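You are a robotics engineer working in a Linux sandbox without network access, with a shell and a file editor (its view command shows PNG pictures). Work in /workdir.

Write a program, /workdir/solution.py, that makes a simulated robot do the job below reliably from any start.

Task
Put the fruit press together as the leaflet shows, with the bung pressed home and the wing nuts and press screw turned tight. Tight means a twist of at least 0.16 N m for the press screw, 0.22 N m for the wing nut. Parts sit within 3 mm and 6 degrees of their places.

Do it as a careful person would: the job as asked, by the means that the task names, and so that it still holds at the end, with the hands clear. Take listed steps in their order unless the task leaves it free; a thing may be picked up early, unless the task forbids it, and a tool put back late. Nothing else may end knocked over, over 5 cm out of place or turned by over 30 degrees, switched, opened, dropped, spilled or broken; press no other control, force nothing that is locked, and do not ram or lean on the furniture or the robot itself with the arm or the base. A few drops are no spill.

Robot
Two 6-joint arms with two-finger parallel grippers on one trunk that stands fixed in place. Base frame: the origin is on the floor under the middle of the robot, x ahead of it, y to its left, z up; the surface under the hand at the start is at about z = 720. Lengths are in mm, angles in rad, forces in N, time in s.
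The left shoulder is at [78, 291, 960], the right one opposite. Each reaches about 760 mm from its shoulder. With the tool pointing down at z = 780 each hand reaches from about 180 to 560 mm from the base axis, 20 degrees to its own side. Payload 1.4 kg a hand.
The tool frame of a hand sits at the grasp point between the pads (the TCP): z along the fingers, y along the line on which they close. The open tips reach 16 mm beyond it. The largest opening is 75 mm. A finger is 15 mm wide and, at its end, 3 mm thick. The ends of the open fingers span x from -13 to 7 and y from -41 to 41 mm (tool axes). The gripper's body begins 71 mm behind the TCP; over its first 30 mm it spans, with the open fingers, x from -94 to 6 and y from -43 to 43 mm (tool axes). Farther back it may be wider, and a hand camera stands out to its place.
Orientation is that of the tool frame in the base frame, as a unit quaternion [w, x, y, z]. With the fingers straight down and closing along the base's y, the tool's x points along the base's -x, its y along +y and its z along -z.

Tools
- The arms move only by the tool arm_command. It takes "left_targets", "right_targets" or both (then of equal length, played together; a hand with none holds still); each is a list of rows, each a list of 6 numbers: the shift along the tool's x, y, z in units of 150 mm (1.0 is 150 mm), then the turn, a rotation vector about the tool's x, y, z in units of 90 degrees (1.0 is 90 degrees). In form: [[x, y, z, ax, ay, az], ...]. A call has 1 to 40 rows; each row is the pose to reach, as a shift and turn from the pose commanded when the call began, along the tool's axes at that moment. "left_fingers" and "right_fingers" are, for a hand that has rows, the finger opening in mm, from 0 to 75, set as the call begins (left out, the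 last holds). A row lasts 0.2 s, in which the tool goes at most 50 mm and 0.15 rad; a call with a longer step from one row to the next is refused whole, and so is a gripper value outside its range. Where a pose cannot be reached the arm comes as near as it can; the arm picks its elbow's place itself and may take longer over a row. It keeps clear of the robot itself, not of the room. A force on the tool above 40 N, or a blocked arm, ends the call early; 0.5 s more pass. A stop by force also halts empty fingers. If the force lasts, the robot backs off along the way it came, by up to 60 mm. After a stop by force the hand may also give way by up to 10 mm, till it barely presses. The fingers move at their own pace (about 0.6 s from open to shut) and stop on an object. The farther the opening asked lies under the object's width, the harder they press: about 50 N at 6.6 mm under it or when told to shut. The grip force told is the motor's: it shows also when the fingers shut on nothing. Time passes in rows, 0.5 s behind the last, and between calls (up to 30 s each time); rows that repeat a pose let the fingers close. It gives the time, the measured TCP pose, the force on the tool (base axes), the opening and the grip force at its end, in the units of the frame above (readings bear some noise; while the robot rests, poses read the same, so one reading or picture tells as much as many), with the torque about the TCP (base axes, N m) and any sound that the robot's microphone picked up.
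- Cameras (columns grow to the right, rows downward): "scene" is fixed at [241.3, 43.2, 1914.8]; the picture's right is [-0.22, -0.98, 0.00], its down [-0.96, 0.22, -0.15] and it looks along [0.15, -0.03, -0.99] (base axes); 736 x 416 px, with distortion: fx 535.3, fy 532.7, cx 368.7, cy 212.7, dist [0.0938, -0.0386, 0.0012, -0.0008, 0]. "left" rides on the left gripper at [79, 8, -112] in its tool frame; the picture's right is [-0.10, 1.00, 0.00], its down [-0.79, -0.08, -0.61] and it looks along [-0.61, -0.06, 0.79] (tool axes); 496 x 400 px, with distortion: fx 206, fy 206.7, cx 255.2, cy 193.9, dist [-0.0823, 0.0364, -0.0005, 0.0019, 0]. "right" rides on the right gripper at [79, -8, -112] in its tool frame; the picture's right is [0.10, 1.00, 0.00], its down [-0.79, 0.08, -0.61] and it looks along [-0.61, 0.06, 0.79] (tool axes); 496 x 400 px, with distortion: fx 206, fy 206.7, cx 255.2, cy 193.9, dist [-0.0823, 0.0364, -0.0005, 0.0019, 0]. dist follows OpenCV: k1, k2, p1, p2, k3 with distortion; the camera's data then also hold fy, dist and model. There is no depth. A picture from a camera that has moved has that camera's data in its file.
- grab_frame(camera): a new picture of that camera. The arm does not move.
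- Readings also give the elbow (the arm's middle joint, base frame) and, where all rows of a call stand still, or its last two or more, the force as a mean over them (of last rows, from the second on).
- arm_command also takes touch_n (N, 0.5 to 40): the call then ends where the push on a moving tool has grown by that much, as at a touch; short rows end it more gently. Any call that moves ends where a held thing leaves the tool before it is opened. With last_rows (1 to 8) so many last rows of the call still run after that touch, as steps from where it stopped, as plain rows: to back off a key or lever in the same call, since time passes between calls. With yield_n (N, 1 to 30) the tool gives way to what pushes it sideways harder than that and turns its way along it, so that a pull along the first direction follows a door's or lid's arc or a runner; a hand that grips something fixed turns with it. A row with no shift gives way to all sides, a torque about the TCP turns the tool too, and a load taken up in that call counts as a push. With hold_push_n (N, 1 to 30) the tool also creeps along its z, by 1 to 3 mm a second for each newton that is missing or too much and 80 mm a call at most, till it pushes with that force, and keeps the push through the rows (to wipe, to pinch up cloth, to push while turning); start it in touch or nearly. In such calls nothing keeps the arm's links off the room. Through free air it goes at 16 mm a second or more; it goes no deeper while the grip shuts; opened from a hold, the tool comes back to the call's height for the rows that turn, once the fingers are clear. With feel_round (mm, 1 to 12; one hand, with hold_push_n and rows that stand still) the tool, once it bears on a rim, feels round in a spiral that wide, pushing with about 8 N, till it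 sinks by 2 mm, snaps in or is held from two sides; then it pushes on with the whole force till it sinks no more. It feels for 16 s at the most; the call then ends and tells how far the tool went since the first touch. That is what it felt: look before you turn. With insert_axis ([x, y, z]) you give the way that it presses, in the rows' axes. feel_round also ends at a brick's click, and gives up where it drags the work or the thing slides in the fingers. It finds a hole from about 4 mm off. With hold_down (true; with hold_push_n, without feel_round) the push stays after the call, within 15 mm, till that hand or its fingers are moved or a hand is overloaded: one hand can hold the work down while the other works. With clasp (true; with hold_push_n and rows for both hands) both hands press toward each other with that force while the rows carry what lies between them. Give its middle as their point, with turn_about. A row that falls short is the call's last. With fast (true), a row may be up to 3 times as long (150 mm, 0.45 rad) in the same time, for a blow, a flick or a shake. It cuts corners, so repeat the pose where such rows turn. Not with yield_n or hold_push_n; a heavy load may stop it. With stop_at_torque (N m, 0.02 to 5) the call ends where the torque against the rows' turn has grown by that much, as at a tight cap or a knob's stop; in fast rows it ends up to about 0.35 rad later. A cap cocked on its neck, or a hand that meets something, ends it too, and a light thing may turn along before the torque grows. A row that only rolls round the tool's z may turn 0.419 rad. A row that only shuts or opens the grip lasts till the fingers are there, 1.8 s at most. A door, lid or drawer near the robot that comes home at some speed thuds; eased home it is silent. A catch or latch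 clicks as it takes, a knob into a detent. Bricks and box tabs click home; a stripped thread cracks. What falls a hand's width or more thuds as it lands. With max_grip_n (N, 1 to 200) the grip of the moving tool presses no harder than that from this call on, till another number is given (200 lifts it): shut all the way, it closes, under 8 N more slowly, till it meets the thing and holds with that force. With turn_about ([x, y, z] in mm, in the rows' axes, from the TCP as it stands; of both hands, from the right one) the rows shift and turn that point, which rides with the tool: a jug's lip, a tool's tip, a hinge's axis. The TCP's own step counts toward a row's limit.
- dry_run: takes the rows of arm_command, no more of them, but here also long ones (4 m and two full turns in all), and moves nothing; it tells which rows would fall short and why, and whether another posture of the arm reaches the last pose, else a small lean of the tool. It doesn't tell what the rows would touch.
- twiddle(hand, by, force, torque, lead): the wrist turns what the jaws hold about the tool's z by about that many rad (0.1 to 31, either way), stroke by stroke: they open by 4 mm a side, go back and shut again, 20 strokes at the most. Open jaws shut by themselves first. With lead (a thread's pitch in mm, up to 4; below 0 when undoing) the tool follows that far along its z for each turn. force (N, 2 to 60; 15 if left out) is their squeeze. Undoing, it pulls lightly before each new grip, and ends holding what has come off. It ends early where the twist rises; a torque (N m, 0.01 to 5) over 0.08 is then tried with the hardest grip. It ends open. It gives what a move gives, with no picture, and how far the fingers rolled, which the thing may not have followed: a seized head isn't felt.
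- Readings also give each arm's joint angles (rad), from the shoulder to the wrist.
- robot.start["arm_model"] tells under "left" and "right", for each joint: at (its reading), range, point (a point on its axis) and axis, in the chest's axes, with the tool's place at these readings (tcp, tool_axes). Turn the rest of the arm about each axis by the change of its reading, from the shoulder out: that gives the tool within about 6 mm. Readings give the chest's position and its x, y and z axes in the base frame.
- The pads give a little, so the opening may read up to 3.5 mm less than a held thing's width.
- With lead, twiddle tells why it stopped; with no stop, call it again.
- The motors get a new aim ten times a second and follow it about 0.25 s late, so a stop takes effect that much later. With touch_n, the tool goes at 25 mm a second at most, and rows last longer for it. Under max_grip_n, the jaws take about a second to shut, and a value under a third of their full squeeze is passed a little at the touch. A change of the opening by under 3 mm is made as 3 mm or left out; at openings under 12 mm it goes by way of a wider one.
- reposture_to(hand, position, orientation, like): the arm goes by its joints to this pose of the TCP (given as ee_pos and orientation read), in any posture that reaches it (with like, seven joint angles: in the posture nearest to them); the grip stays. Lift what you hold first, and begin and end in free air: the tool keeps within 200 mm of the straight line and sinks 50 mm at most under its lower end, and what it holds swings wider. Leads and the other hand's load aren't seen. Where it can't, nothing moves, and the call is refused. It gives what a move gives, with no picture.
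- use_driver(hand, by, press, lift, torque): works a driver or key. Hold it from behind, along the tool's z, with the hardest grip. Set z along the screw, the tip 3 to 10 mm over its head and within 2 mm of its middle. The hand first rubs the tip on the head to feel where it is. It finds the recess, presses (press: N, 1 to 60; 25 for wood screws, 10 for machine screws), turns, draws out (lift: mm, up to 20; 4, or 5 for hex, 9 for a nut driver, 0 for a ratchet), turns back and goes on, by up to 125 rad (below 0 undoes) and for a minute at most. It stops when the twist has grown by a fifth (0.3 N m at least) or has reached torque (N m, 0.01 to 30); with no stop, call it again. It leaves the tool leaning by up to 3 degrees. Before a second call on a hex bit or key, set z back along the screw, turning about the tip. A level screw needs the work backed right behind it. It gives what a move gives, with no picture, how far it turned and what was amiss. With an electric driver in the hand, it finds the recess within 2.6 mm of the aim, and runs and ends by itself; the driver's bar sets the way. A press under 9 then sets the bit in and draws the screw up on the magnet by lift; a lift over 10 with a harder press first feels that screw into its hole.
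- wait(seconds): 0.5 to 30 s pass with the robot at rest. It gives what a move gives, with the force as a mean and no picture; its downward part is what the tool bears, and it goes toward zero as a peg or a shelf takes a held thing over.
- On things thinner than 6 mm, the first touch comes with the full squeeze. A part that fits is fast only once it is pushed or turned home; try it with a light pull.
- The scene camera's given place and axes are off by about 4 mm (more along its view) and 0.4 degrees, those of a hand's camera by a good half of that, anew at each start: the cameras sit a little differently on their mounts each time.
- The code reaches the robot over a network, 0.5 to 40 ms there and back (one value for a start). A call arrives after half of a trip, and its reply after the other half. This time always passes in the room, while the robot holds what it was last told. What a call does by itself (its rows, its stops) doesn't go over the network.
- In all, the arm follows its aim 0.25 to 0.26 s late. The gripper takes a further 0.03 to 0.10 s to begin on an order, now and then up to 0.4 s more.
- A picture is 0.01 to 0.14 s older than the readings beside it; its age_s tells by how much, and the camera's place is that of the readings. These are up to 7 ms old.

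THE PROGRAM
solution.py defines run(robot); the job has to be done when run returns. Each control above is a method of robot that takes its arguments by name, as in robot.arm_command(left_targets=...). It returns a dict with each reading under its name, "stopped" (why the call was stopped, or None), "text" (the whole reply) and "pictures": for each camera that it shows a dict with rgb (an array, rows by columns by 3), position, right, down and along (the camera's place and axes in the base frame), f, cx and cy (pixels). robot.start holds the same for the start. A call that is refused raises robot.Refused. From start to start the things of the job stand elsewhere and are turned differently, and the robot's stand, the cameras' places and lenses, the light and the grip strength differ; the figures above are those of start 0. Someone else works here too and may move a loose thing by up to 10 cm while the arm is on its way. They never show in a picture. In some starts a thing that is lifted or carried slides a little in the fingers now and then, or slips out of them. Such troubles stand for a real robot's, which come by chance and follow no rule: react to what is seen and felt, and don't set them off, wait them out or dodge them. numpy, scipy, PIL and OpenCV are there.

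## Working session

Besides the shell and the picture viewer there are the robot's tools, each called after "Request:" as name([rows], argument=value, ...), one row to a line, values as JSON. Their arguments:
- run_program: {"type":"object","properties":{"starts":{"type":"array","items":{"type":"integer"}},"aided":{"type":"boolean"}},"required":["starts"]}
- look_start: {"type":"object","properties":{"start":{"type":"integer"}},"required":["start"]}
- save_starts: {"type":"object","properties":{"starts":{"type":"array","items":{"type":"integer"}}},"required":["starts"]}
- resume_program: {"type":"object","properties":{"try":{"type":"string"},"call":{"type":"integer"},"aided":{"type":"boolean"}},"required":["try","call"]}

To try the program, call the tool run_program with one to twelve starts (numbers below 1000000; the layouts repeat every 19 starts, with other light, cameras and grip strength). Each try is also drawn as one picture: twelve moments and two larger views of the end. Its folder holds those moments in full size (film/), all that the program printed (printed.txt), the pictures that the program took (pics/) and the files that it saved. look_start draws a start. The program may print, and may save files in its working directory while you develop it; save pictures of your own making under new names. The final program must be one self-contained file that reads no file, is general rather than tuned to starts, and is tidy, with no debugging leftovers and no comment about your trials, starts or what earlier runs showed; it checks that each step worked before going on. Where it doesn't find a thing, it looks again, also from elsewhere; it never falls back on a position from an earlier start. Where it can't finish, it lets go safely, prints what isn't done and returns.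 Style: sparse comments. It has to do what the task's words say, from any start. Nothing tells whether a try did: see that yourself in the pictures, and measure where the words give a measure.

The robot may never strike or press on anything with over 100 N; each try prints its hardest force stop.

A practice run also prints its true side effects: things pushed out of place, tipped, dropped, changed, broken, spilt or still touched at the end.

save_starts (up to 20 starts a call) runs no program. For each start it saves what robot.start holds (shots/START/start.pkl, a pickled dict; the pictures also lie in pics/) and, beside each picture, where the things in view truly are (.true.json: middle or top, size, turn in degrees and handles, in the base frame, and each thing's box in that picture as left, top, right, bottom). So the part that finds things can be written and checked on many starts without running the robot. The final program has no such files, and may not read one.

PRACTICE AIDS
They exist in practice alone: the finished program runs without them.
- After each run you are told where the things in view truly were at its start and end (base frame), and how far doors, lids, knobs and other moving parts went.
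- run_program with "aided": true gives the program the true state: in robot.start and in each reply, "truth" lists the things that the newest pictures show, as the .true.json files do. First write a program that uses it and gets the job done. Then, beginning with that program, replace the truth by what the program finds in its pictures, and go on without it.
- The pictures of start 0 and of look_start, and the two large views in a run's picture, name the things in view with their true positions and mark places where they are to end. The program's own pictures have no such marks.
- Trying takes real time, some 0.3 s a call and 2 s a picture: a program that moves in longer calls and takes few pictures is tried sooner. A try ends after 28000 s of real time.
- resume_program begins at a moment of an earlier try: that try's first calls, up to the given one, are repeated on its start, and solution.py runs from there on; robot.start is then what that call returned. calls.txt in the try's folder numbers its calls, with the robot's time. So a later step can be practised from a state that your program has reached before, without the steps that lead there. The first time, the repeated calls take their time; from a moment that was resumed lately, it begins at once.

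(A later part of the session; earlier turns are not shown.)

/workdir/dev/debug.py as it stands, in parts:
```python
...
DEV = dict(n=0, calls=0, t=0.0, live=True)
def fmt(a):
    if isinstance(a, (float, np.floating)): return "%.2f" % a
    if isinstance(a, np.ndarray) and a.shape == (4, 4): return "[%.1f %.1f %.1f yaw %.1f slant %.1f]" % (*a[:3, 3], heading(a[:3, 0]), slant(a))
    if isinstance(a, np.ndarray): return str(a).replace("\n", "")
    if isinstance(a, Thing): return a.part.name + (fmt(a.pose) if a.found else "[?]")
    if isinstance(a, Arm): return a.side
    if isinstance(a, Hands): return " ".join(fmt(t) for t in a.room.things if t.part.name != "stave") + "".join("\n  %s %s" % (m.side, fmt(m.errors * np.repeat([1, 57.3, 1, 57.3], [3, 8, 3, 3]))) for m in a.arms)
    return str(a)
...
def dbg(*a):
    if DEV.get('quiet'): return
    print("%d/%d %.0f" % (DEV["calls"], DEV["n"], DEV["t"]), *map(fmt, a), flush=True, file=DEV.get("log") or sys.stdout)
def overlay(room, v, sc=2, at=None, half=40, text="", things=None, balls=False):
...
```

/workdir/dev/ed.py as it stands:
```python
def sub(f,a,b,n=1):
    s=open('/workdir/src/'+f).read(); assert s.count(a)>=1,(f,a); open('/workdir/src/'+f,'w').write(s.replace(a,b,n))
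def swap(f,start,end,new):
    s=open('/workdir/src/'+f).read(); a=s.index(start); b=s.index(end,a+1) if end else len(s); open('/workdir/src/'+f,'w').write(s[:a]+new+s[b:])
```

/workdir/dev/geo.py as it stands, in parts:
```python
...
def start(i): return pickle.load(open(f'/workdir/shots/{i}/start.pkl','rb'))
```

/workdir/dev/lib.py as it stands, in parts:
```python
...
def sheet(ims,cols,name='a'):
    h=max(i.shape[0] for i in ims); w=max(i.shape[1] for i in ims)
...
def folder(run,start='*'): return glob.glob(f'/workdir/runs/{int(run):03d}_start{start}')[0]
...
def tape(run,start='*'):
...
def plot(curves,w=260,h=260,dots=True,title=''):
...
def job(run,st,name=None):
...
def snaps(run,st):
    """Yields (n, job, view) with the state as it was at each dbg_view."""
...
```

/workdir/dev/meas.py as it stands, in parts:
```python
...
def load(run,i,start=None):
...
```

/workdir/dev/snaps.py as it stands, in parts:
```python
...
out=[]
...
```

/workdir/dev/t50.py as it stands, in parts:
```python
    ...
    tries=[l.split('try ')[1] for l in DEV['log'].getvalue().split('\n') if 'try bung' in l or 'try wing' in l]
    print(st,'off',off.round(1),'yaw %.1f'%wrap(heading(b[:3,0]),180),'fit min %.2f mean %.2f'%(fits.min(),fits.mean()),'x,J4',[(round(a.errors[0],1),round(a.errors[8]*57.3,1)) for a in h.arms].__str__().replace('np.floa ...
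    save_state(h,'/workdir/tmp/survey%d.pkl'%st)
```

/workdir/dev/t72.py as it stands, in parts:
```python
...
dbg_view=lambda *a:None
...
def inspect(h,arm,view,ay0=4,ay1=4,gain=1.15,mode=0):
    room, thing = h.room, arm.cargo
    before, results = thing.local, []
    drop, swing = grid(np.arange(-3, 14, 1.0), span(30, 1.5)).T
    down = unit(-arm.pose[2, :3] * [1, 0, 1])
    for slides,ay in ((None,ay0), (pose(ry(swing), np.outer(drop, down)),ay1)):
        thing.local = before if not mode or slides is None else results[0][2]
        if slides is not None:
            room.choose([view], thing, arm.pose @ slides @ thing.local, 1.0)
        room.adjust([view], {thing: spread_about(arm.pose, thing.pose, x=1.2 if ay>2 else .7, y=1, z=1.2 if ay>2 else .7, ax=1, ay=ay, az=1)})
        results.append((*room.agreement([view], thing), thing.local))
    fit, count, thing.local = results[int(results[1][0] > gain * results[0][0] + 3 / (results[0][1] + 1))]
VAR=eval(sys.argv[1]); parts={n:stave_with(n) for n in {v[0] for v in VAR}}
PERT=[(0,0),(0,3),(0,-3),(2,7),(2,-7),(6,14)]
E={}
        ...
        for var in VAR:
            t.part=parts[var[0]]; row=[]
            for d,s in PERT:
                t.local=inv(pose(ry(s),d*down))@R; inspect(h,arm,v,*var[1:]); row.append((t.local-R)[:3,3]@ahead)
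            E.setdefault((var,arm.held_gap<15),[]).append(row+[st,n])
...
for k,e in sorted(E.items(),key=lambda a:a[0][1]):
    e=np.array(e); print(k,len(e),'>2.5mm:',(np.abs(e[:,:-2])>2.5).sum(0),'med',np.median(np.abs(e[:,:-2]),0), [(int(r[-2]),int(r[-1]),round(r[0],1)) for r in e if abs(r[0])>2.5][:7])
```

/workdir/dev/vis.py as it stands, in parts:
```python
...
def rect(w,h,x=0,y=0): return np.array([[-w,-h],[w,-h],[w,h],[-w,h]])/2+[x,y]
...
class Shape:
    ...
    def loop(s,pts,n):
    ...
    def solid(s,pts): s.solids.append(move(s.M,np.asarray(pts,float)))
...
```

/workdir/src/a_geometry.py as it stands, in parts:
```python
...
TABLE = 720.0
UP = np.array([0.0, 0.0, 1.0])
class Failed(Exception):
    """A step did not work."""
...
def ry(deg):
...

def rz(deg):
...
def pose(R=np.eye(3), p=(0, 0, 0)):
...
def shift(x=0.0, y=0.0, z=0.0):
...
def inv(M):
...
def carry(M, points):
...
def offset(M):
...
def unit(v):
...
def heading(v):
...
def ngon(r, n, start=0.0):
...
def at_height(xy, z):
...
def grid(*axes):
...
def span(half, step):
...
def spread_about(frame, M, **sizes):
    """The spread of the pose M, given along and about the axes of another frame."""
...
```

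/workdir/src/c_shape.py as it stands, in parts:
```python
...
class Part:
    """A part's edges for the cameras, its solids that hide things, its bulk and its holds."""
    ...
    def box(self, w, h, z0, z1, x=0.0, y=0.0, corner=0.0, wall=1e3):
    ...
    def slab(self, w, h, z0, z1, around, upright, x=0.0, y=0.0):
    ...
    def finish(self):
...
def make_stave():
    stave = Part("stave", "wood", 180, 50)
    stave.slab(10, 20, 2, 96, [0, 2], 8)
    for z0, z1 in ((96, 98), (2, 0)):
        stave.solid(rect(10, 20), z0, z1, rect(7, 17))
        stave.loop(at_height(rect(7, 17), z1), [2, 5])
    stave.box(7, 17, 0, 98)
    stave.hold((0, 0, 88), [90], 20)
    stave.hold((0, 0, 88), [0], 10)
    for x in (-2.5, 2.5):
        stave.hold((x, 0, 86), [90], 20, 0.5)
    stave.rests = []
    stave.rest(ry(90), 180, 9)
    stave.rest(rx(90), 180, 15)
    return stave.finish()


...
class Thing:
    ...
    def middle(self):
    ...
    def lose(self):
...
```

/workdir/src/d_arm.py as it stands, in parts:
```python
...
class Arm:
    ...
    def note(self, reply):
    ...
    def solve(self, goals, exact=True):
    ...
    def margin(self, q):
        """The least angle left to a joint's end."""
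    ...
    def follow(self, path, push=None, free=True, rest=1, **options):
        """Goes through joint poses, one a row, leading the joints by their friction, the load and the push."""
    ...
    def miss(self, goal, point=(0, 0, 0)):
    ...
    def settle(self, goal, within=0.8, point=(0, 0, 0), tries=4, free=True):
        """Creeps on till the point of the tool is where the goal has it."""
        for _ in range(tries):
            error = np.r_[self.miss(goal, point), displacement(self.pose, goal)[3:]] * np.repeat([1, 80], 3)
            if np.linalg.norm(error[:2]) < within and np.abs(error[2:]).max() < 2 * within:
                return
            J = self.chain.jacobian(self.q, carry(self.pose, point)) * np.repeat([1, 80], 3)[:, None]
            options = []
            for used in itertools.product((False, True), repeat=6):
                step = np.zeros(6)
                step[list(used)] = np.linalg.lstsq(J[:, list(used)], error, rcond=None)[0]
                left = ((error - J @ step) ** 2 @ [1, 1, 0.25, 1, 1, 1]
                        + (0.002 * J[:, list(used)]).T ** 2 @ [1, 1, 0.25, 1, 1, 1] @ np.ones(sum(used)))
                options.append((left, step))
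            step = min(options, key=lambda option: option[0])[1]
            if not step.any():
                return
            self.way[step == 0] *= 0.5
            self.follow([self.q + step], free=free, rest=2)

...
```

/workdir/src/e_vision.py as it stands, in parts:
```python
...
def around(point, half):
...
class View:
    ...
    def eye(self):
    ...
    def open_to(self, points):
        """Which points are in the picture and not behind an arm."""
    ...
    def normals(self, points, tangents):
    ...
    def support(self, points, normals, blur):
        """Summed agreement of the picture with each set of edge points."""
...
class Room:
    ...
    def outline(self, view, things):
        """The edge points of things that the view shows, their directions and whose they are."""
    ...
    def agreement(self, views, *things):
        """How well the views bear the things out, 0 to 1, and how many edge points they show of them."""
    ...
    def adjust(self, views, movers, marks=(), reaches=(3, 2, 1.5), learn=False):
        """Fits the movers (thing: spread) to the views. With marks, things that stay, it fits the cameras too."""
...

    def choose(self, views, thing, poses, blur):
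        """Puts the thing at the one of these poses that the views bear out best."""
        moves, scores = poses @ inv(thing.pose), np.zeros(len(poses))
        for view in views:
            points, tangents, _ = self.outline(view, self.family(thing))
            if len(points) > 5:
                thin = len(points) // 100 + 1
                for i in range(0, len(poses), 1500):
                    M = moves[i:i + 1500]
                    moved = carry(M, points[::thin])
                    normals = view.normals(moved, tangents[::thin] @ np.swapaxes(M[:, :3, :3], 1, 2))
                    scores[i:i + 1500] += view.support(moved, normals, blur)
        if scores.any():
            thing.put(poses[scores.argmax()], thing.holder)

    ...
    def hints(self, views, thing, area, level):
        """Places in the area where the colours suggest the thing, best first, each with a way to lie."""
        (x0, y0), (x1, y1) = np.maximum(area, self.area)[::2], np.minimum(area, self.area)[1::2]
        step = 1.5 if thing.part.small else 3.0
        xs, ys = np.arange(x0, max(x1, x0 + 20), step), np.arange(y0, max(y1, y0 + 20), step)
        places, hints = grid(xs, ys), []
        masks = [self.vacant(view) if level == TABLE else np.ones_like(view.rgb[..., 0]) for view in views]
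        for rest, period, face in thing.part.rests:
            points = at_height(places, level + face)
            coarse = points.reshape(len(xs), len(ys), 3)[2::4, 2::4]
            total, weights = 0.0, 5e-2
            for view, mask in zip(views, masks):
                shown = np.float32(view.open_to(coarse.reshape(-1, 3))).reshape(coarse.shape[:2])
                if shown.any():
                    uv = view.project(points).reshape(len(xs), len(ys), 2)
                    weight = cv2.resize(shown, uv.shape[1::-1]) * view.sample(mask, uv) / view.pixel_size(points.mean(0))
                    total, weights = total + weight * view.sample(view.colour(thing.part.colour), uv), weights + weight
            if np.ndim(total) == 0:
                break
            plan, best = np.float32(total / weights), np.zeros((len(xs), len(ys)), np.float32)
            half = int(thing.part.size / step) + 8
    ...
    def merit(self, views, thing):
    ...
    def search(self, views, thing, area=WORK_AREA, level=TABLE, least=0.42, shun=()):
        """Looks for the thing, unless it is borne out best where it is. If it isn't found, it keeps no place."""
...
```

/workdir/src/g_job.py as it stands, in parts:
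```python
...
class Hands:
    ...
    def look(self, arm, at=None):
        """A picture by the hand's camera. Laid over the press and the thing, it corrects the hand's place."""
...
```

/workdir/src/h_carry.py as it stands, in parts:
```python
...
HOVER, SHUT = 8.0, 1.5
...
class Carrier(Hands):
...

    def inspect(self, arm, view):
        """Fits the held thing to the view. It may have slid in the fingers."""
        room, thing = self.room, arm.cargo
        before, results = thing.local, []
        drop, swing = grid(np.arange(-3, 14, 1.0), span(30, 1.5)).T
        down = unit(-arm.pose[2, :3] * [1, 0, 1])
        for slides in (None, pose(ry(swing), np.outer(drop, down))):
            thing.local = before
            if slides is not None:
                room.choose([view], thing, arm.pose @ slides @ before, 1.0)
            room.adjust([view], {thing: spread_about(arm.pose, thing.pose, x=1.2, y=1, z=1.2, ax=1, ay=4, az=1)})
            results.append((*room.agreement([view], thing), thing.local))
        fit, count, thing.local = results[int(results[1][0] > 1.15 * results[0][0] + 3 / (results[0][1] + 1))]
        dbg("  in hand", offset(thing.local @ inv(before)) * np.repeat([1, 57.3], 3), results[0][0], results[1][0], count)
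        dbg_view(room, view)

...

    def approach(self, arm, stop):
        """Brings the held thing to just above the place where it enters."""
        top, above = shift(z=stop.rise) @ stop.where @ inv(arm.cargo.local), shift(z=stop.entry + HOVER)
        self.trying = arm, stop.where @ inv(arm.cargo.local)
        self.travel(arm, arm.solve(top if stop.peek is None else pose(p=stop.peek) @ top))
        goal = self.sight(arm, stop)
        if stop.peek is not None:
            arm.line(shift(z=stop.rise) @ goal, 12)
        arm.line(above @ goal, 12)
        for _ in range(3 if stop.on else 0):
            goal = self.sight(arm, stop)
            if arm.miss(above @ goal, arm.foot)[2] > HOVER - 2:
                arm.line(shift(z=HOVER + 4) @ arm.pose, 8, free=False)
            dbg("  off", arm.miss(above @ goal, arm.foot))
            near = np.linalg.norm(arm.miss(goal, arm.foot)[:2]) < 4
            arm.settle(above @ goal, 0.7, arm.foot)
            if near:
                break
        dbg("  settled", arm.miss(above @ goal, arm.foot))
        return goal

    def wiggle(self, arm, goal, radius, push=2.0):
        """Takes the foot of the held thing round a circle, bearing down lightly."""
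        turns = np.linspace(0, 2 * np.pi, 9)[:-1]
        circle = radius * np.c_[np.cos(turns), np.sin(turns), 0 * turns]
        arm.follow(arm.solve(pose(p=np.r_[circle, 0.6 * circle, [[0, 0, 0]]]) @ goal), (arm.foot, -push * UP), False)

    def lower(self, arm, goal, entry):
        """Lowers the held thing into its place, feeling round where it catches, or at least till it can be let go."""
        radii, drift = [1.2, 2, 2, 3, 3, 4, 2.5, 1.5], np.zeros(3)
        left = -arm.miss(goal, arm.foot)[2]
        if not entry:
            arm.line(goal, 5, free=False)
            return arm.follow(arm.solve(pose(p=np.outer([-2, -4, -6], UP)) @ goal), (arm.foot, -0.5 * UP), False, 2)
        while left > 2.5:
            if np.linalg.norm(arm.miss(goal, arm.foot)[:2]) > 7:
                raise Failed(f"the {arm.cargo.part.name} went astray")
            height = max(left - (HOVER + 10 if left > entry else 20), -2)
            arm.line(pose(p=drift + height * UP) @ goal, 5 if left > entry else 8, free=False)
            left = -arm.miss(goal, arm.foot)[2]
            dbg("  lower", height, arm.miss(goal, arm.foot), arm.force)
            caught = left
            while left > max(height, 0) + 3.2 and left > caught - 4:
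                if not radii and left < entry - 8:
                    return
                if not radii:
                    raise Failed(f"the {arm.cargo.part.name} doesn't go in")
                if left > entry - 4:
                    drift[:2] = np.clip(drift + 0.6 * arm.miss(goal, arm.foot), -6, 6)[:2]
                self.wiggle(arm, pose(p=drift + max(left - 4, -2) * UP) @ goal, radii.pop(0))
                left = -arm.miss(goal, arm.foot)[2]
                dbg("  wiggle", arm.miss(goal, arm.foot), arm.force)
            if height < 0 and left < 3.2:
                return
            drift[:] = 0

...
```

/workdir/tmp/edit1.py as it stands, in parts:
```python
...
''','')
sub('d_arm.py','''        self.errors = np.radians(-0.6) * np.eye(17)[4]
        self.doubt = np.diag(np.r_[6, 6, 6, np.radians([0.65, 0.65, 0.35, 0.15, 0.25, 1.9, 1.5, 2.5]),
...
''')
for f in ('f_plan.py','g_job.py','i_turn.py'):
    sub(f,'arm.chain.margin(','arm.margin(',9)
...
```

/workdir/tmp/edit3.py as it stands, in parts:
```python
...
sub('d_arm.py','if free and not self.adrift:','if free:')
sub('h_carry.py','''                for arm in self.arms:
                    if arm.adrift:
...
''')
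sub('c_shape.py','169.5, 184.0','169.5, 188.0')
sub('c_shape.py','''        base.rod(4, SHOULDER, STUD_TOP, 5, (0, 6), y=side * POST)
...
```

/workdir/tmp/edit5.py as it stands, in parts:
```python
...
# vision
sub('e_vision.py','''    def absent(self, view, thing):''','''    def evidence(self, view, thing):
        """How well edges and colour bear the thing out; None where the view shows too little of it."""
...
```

```bash
cd /workdir/dev; cat > t73.py <<'EOF'
import re,glob,sys,numpy as np
S={}
for d in sorted(glob.glob('/workdir/runs/048_*')+glob.glob('/workdir/runs/05*_*')):
    cur=None
    try: L=open(d+'/log.txt').readlines()
    except: continue
    for i,l in enumerate(L):
        if ' plan ' in l: name=re.search(r'plan (\D+) ',l).group(1)+'/'+re.search(r'width (\d+)',l).group(1); cur=np.zeros(6); S.setdefault(name,[]).append(cur)
        elif 'settled' in l: cur=None
        elif 'in hand' in l and cur is not None:
            cur+=np.array([float(x) for x in re.findall(r'-?\d+\.?\d*',l.split('[')[1].split(']')[0])])
for k,v in sorted(S.items()):
    v=np.array([a for a in v if a.any()])
    if len(v)>5: print(k,len(v),'ay',np.percentile(v[:,4],[0,5,25,50,75,95,100]).round(1),'ax',np.percentile(v[:,3],[5,50,95]).round(1))
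EOF
python3 t73.py
```

```text
basket cage/18 36 ay [-1.3 -0.6 -0.2  0.   0.2  0.4  0.5] ax [-0.7  0.1  0.7]
bung/18 48 ay [-17.1  -3.   -1.2  -0.2   1.    2.3   6.4] ax [-0.3 -0.   0.3]
cross beam/32 28 ay [-1.5 -1.1 -0.2 -0.1  0.1  0.2  0.6] ax [-0.5 -0.1  0.7]
press ram/29 22 ay [-1.2 -0.9 -0.7 -0.4  0.2  0.5  0.5] ax [-0.   0.3  0.6]
press screw/21 19 ay [-3.  -1.5 -0.9 -0.4  0.3  1.2  2.3] ax [-0.7  0.   0.6]
stave/10 182 ay [-5.4 -1.5 -0.4  0.2  0.8  1.9  4.3] ax [-1.2 -0.5  0.4]
stave/11 15 ay [-20.2  -7.   -0.6   0.7   3.5  10.8  23.5] ax [-0.5 -0.1  0.7]
stave/20 159 ay [-1.7 -0.6  0.1  0.4  0.7  1.3  2.7] ax [-0.5  0.2  0.7]
strainer disc/34 24 ay [-1.4 -0.5 -0.2  0.   0.1  0.6  1.6] ax [-0.4  0.   0.3]
wing nut/11 52 ay [-19.1  -7.9  -0.8   0.1   0.9   2.5   4.9] ax [-0.3 -0.   0.2]
wing nut/40 86 ay [-25.7  -4.4  -1.8  -0.5   0.6   2.2  14.2] ax [-0.5  0.   0.6]
```

```bash
cd /workdir/dev; python3 - <<'EOF'
s=open('t72.py').read()
s=s.replace("span(30, 1.5)).T","span(30, 1.5) if ay1>3 else [0]).T").replace("PERT=[(0,0),(0,3),(0,-3),(2,7),(2,-7),(6,14)]","PERT=[(0,0),(2.5,0),(5,0),(8,0),(5,2),(5,-2)]")
s=s.replace("x=1.2 if ay>2 else .7","x=1.2").replace("z=1.2 if ay>2 else .7","z=1.2").replace("row.append((t.local-R)[:3,3]@ahead)","row.append(max((t.local-R)[:3,3]@ahead,(t.local-R)[:3,3]@down,key=abs))")
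s=s.replace("if abs(r[0])>2.5][:7]","if abs(r[0])>2.5][:4]")
open('t72.py','w').write(s)
EOF
time (python3 t72.py '[(2,4,4),(2,1,1),(6,1,1)]' & python3 t72.py '[(4,.7,.7),(4,1,1,1.05),(4,1,1,1.15,1)]'; wait) 2>&1 | sed 's/np.float64//g'
```

```text
((4, 0.7, 0.7), False) 75 >2.5mm: [ 0 22  6  6 38 50] med [0.24 1.66 0.36 0.41 2.51 3.91] []
((4, 1, 1, 1.05), False) 75 >2.5mm: [ 1 22  4  2 34 46] med [0.26 1.22 0.32 0.32 2.1  2.79] [(25, 46, (2.6))]
((4, 1, 1, 1.15, 1), False) 75 >2.5mm: [ 0 28  7  7 31 59] med [0.25 2.31 0.46 0.52 2.22 4.64] []
((4, 0.7, 0.7), True) 93 >2.5mm: [ 0 41 79 77 91 89] med [0.19 2.37 4.89 7.9  5.16 4.73] []
((4, 1, 1, 1.05), True) 93 >2.5mm: [ 1 33 64 62 82 87] med [0.24 2.09 4.59 7.53 5.07 4.63] [(20, 72, (2.7))]
((4, 1, 1, 1.15, 1), True) 93 >2.5mm: [ 2 41 79 76 92 88] med [0.24 2.34 4.92 7.85 5.2  4.76] [(20, 72, (2.7)), (22, 57, (6.9))]
((2, 4, 4), False) 75 >2.5mm: [ 1 37 32 28 30 43] med [0.27 2.49 1.28 0.94 1.49 4.42] [(25, 46, (2.7))]
((2, 1, 1), False) 75 >2.5mm: [ 0 27  8  8 35 52] med [0.26 2.27 0.35 0.36 2.09 4.24] []
((6, 1, 1), False) 75 >2.5mm: [ 0 27  4  3 40 57] med [0.25 2.33 0.3  0.3  2.56 4.5 ] []
((2, 4, 4), True) 93 >2.5mm: [ 6 58 92 90 91 91] med [0.25 2.65 4.97 7.99 5.3  4.91] [(20, 92, (-4.3)), (20, 93, (-4.0)), (20, 94, (-3.0)), (20, 95, (3.2))]
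((2, 1, 1), True) 93 >2.5mm: [ 0 47 89 88 92 91] med [0.17 2.5  4.97 7.98 5.21 4.8 ] []
((6, 1, 1), True) 93 >2.5mm: [ 0 35 67 66 86 89] med [0.25 2.27 4.59 7.65 5.1  4.74] []
real	3m1.182s
user	5m1.011s
sys	0m1.325s
```

```bash
cd /workdir/dev; cat > t74.py <<'EOF'
from lib import *
def stave_with(n):
    stave = Part("stave", "wood", 180, 50)
    stave.slab(10, 20, 2, 96, [0, 2], 8)
    for z0, z1 in ((96, 98), (2, 0)):
        stave.solid(rect(10, 20), z0, z1, rect(7, 17))
        stave.loop(at_height(rect(7, 17), z1), [n, 5])
    stave.box(7, 17, 0, 98)
    return stave.finish()
P=stave_with(5); ims=[]; crops=[]
for st in (20,21,22,24,25,27):
    ref={}; k=0
    for n,h,v in snaps(55,st):
        arm=v.mount; t=arm.cargo; key=arm.held_at.tobytes(); first=key not in ref; ref.setdefault(key,t.local); R=ref[key]
        if arm.held_gap>15 or not first or k>=2: continue
        k+=1; old=t.part; t.part=P; t.local=R
        pts,tan,_=h.room.outline(v,[t]); z=carry(inv(t.pose),pts)[:,2]; ds=np.arange(-12,12.1,.5); C=[]
        for sel in (z<1,z>97,(z>1)&(z<97)):
            mv=pts[sel][None]-ds[:,None,None]*UP; C.append((ds,v.support(mv,v.normals(mv,tan[sel][None]),1.0) if sel.any() else 0*ds))
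        ims.append(plot(C,250,170,False,'%d/%d %d %d'%(st,n,(z<1).sum(),(z>97).sum())))
        im=overlay(h.room,v,3,things=[t]); crops.append(im[170*3:340*3,205*3:288*3]); t.part=old
sheet([np.vstack([np.pad(c,((0,0),(0,1),(0,0))),i]) for c,i in zip(crops,ims)],6)
EOF
python3 t74.py
```

```text
(no output)
```

View /workdir/tmp/a.png

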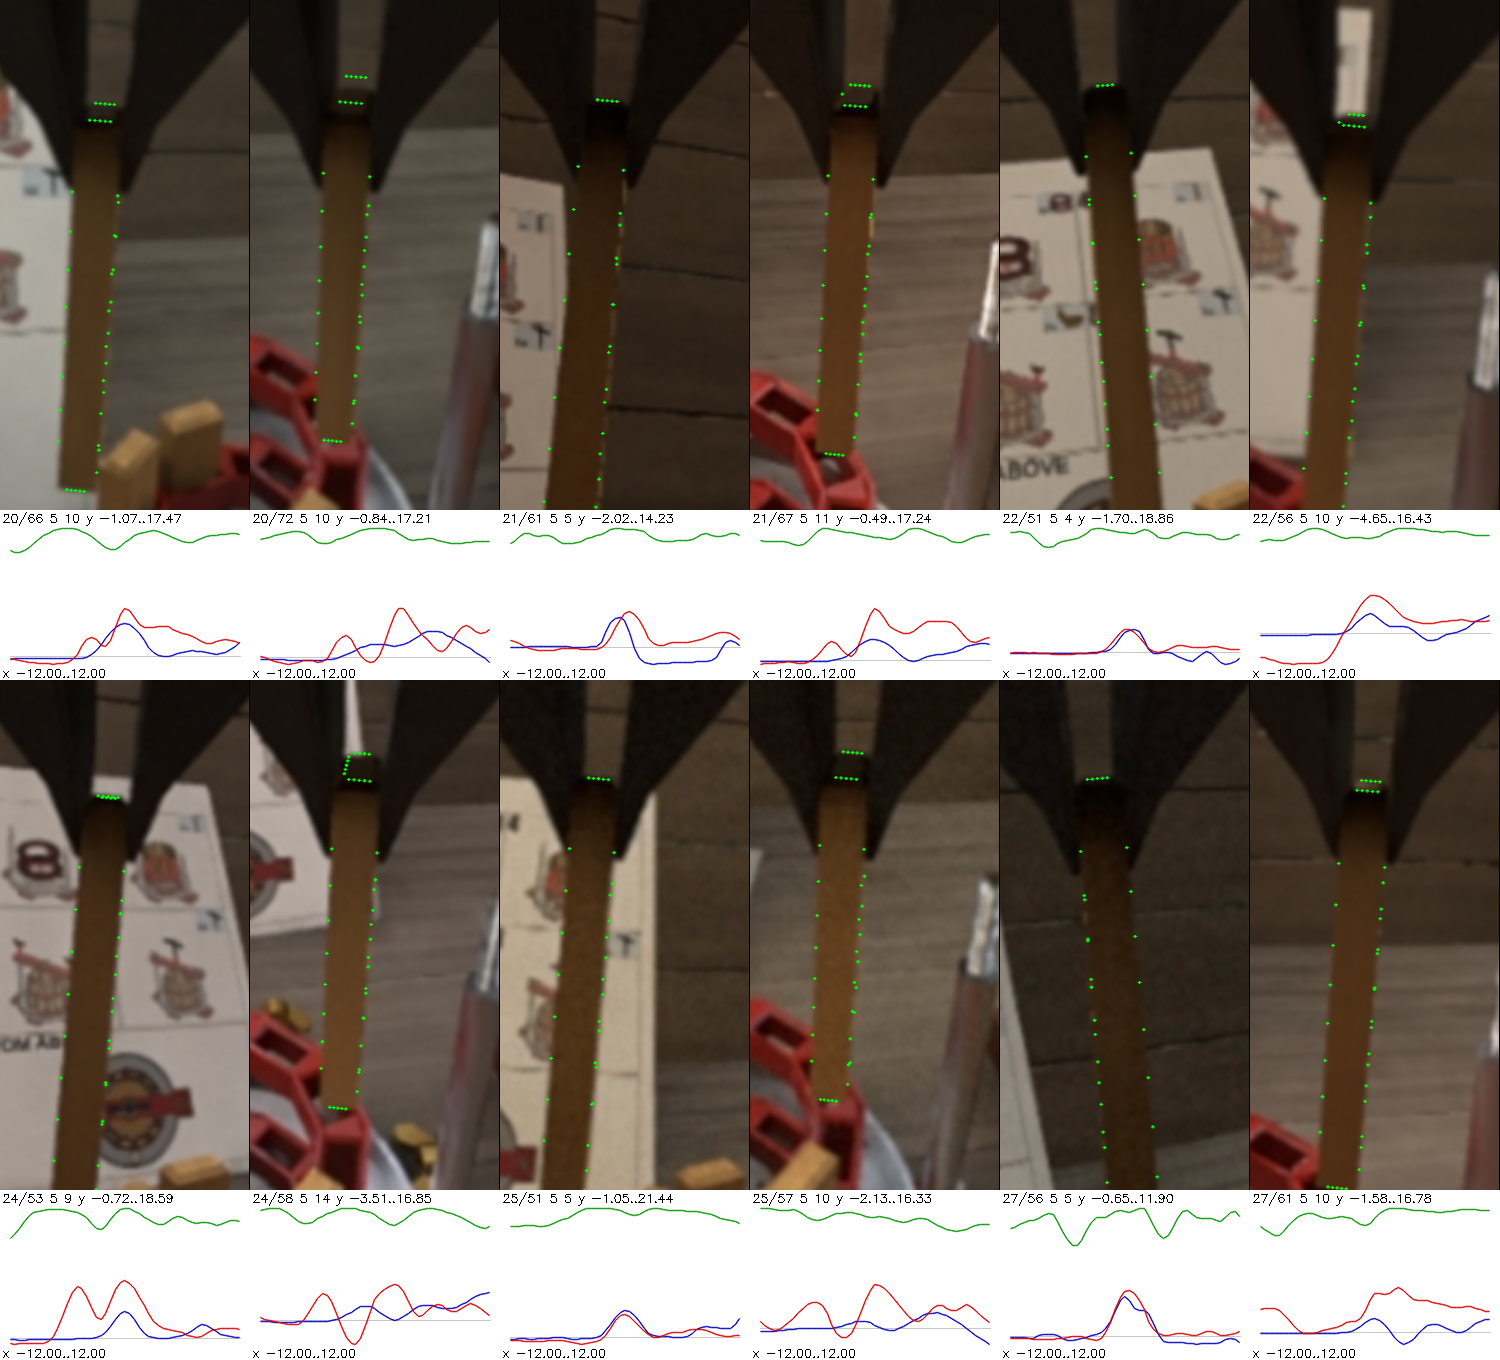

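```bash
cd /workdir; cat > tmp/e.py <<'EOF'
from ed import *
sub('c_shape.py', 'stave.loop(at_height(rect(7, 17), z1), [2, 5])', 'stave.loop(at_height(rect(7, 17), z1), 5)')
sub('c_shape.py', 'stave = Part("stave", "wood", 180, 50)', 'stave = Part("stave", "wood", 180, (8, 36, 64, 92))')
sub('c_shape.py', '''    stave.rests = []
''', '')
sub('e_vision.py', '''        for rest, period, face in thing.part.rests:
            points = at_height(places, level + face)
            coarse = points.reshape(len(xs), len(ys), 3)[2::4, 2::4]
            total, weights = 0.0, 5e-2
            for view, mask in zip(views, masks):
''', '''        for rest, period, faces in thing.part.rests:
            total, weights = 0.0, 5e-2
            for face, (view, mask) in itertools.product(np.atleast_1d(faces), zip(views, masks)):
                points = at_height(places, level + face)
                coarse = points.reshape(len(xs), len(ys), 3)[2::4, 2::4]
''')
sub('e_vision.py', '''    def choose(self, views, thing, poses, blur):
        """Puts the thing at the one of these poses that the views bear out best."""
        moves, scores = poses @ inv(thing.pose), np.zeros(len(poses))
''', '''    def choose(self, views, thing, poses, blur, head_start=0.0):
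        """Puts the thing at the one of these poses that the views bear out best. The first may have a head start."""
        moves, scores = poses @ inv(thing.pose), np.r_[head_start, np.zeros(len(poses) - 1)]
''')
swap('h_carry.py', '    def inspect(self, arm, view):', '    def approach', '''    def inspect(self, arm, view, swung):
        """Fits the held thing to the view. It may have slid down in the fingers, or also have swung there."""
        room, thing = self.room, arm.cargo
        before, results = thing.local, []
        drop, swing = grid(np.arange(-3, 14), span(30, 1.5)).T if swung else (np.arange(14), np.zeros(14))
        slides = pose(ry(swing), np.outer(drop, unit(-arm.pose[2, :3] * [1, 0, 1])))
        for slid in (False, True) if swung else (True,):
            thing.local = before
            if slid:
                room.choose([view], thing, arm.pose @ slides @ before, 1.0, 0 if swung else 2.5)
            room.adjust([view], {thing: spread_about(arm.pose, thing.pose, x=1.2, y=1, z=1.2, ax=1, ay=4 if swung else 0.8, az=1)})
            results.append((*room.agreement([view], thing), thing.local))
        (fit, count, thing.local), (slid_fit, _, slid) = results[0], results[-1]
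        if slid_fit > 1.15 * fit + 3 / (count + 1):
            thing.local = slid
        dbg("  in hand", offset(thing.local @ inv(before)) * np.repeat([1, 57.3], 3), fit, slid_fit, count)
        dbg_view(room, view)

    def sight(self, arm, stop, knocked=False):
        """Looks at the held thing and its place together; gives the tool's pose that puts it there."""
        self.inspect(arm, self.look(arm, stop.on), knocked or arm.mishaps or arm.cargo.part.small)
        goal = stop.where @ inv(arm.cargo.local)
        if arm.margin(arm.solve(shift(z=stop.entry + HOVER) @ goal)) < 0:
            raise Failed(f"the {arm.cargo.part.name} can't be put there as it is held")
        return goal

''')
sub('i_turn.py', 'goal = self.sight(arm, stop)', 'goal = self.sight(arm, stop, knocked=True)')
swap('h_carry.py', '    def wiggle(', '    def lower', '''    def wiggle(self, arm, goal, radius, push=2.0, stretch=1.0):
        """Takes the foot of the held thing round a circle, bearing down lightly. It may be stretched in the line of sight."""
        circle = at_height(ngon(radius, 8) * [1, stretch], 0) @ rz(heading(goal[:3, 1])).T
        arm.follow(arm.solve(pose(p=np.r_[circle, 0.6 * circle, [[0, 0, 0]]]) @ goal), (arm.foot, -push * UP), False)

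''')
sub('h_carry.py', 'np.linalg.norm(arm.miss(goal, arm.foot)[:2]) > 7:', 'np.linalg.norm(arm.miss(goal, arm.foot)[:2]) > 9:')
sub('h_carry.py', '''                if left > entry - 4:
                    drift[:2] = np.clip(drift + 0.6 * arm.miss(goal, arm.foot), -6, 6)[:2]
                self.wiggle(arm, pose(p=drift + max(left - 4, -2) * UP) @ goal, radii.pop(0))
''', '''                radius, on_rim = radii.pop(0), left > entry - 4
                if on_rim:
                    drift[:2] = np.clip(drift + 0.6 * arm.miss(goal, arm.foot), -6, 6)[:2]
                self.wiggle(arm, pose(p=drift + max(left - 4, -2) * UP) @ goal, radius, stretch=1.8 if on_rim and radius > 2 else 1)
''')
sub('d_arm.py', '''                options.append((left, step))
''', '''                if self.margin(self.q + step) >= min(self.margin(self.q), 0.02):
                    options.append((left, step))
''')
EOF
PYTHONPATH=dev python3 tmp/e.py; sed -n '/^def ngon/,/^$/p;/^def span/,/^$/p' src/a_geometry.py; cd dev; python3 - <<'EOF'
s=open('t72.py').read()
s=s.replace("inspect(h,arm,v,*var[1:])","h.inspect(arm,v,var[1])").replace("t.part=parts[var[0]]; ","")
open('t72.py','w').write(s)
EOF
python3 t72.py '[(5,False),(5,True)]' 2>&1 | sed 's/np.float64//g'
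```

```text
def ngon(r, n, start=0.0):
    a = start + np.arange(n) * 2 * np.pi / n
    return r * np.c_[np.cos(a), np.sin(a)]

def span(half, step):
    return np.linspace(-half, half, 2 * int(np.ceil(half / step)) + 1)

((5, False), False) 75 >2.5mm: [ 0  5 10  6 38 39] med [0.23 0.48 0.58 0.42 2.51 2.58] []
((5, True), False) 75 >2.5mm: [ 0 39 39 37 39 47] med [0.25 2.53 2.66 2.33 2.64 4.62] []
((5, False), True) 93 >2.5mm: [ 2 13 18 26 50 73] med [0.21 0.4  0.59 0.6  2.64 3.14] [(20, 72, (3.1)), (20, 73, (2.6))]
((5, True), True) 93 >2.5mm: [ 7 56 73 67 77 72] med [0.34 2.73 4.64 7.56 5.22 4.52] [(20, 72, (2.6)), (20, 92, (-5.6)), (20, 93, (-5.1)), (20, 94, (-3.5))]
```

```bash
cd /workdir; cat > tmp/e.py <<'EOF'
from ed import *
swap('h_carry.py', '''        before, results = thing.local, []
        drop, swing''', '''        (fit, count, thing.local), (slid_fit''', '''        before, down, results = thing.local, unit(-arm.pose[2, :3] * [1, 0, 1]), []
        for drops, swings, head_start in [(np.arange(14), [0], 2.5), (np.arange(-3, 14), span(30, 1.5), 0)][:1 + swung]:
            thing.local, (drop, swing) = before, grid(drops, swings).T
            room.choose([view], thing, arm.pose @ pose(ry(swing), np.outer(drop, down)) @ before, 1.0, head_start)
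            room.adjust([view], {thing: spread_about(arm.pose, thing.pose, x=1.2, y=1, z=1.2, ax=1, ay=0.8 + 3 * swung, az=1)})
            results.append((*room.agreement([view], thing), thing.local))
''')
sub('h_carry.py', '''        (fit, count, thing.local), (slid_fit, _, slid) = results[0], results[-1]
        if slid_fit > 1.15 * fit + 3 / (count + 1):
            thing.local = slid
''', '''        (fit, count, thing.local), (swung_fit, _, swung_pose) = results[0], results[-1]
        if swung_fit > 1.15 * fit + 3 / (count + 1):
            thing.local = swung_pose
''')
sub('h_carry.py', 'fit, slid_fit, count)', 'fit, swung_fit, count)')
sub('h_carry.py', 'knocked or arm.mishaps or', 'knocked or arm.mishaps > 0 or')
EOF
PYTHONPATH=dev python3 tmp/e.py; cat >> dev/lib.py <<'EOF'
def frames(h,run,st,wanted):
    """Yields (n, view) from a tape, with the arms as they were read."""
    f=open(folder(run,st)+'/tape.pkl','rb'); pickle.load(f); n=0
    while n<max(wanted):
        name,k,r=pickle.load(f)
        if name=='grab_frame':
            n+=1
            if n in wanted:
                side=k['camera']; arm=None if side=='scene' else getattr(h,side)
                if arm: arm.correction=np.eye(4)
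                v=h.view(r['pictures'][side],arm); v.n=n; yield n,v
        else:
            for a in h.arms:
                if a.side+'_joint angles' in r: a.note(r)
EOF
cd dev; cat > t75.py <<'EOF'
from lib import *
ims=[]
for st,state,at,seen,ns in ((20,'s11',(494,-273),(313,-16,769),(96,97)),(25,'s9',(498,-266),(399,-239,769),range(77,113))):
    h=job(55,st,state); t=min(h.staves,key=lambda s:np.linalg.norm(s.middle[:2]-at)); t.lose()
    for n,v in frames(h,55,st,ns):
        if not v.open_to(np.array([seen],float)).all(): continue
        DEV['quiet']=True; t.local=t.holder=None; t0=time.time()
        ok=h.room.search([v],t,around(seen,140),TABLE,0.3); print(st,n,v.mount.side,fmt(t),ok and round(h.room.merit([v],t),2),round(time.time()-t0,1))
        ims.append(overlay(h.room,v,2,seen,60,n,[t] if ok else []))
sheet(ims[:18],6)
EOF
python3 t75.py
```

```text
20 96 right stave[311.7 -14.5 720.0 yaw 1.6 slant 0.0] 0.75 0.5
20 97 right stave[311.2 -15.5 720.0 yaw 1.9 slant 0.0] 0.58 0.6
25 77 right stave[400.6 -240.3 720.0 yaw 0.8 slant 0.0] 0.44 0.4
25 80 right stave[400.3 -238.3 720.0 yaw 0.4 slant 0.0] 0.63 0.3
25 81 right stave[?] False 0.3
25 84 right stave[400.0 -239.9 720.0 yaw -0.2 slant 0.0] 0.66 0.3
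25 85 right stave[401.4 -238.7 720.0 yaw 0.2 slant 0.0] 0.73 0.3
25 86 right stave[475.2 -277.4 725.0 yaw 152.8 slant 90.0] 0.46 0.4
25 87 right stave[400.0 -243.3 720.0 yaw -0.8 slant 0.0] 0.51 0.6
25 88 right stave[400.1 -238.6 720.0 yaw 1.8 slant 0.0] 0.52 0.6
25 89 right stave[?] False 0.5
25 90 right stave[402.5 -241.2 720.0 yaw 1.6 slant 0.0] 0.43 0.5
25 91 right stave[?] False 0.6
25 92 right stave[400.4 -241.5 720.0 yaw 1.8 slant 0.0] 0.47 0.6
25 95 right stave[399.4 -240.8 720.0 yaw 1.4 slant 0.0] 0.53 0.6
25 97 right stave[400.8 -240.0 720.0 yaw 1.2 slant 0.0] 0.69 0.3
25 98 right stave[400.6 -239.0 720.0 yaw 1.4 slant 0.0] 0.7 0.4
25 99 right stave[401.8 -239.5 720.0 yaw 1.2 slant 0.0] 0.77 0.3
25 100 right stave[400.2 -239.4 720.0 yaw 0.1 slant 0.0] 0.68 0.3
25 101 right stave[400.7 -236.7 720.0 yaw 0.6 slant 0.0] 0.78 0.3
25 102 left stave[398.0 -231.0 720.0 yaw 6.3 slant 0.0] 0.58 0.3
25 103 right stave[401.0 -235.3 720.0 yaw 1.7 slant 0.0] 0.36 0.3
25 108 right stave[400.4 -238.5 720.1 yaw 0.4 slant 0.0] 0.75 0.4
25 109 right stave[399.5 -237.2 720.0 yaw 2.3 slant 0.0] 0.32 0.4
25 110 right stave[401.0 -240.7 720.0 yaw 129.4 slant 0.0] 0.7 0.3
25 111 left stave[394.1 -197.1 730.0 yaw 4.7 slant 90.0] 0.53 0.5
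25 112 right stave[399.9 -237.2 720.0 yaw -0.2 slant 0.0] 0.74 0.3
```

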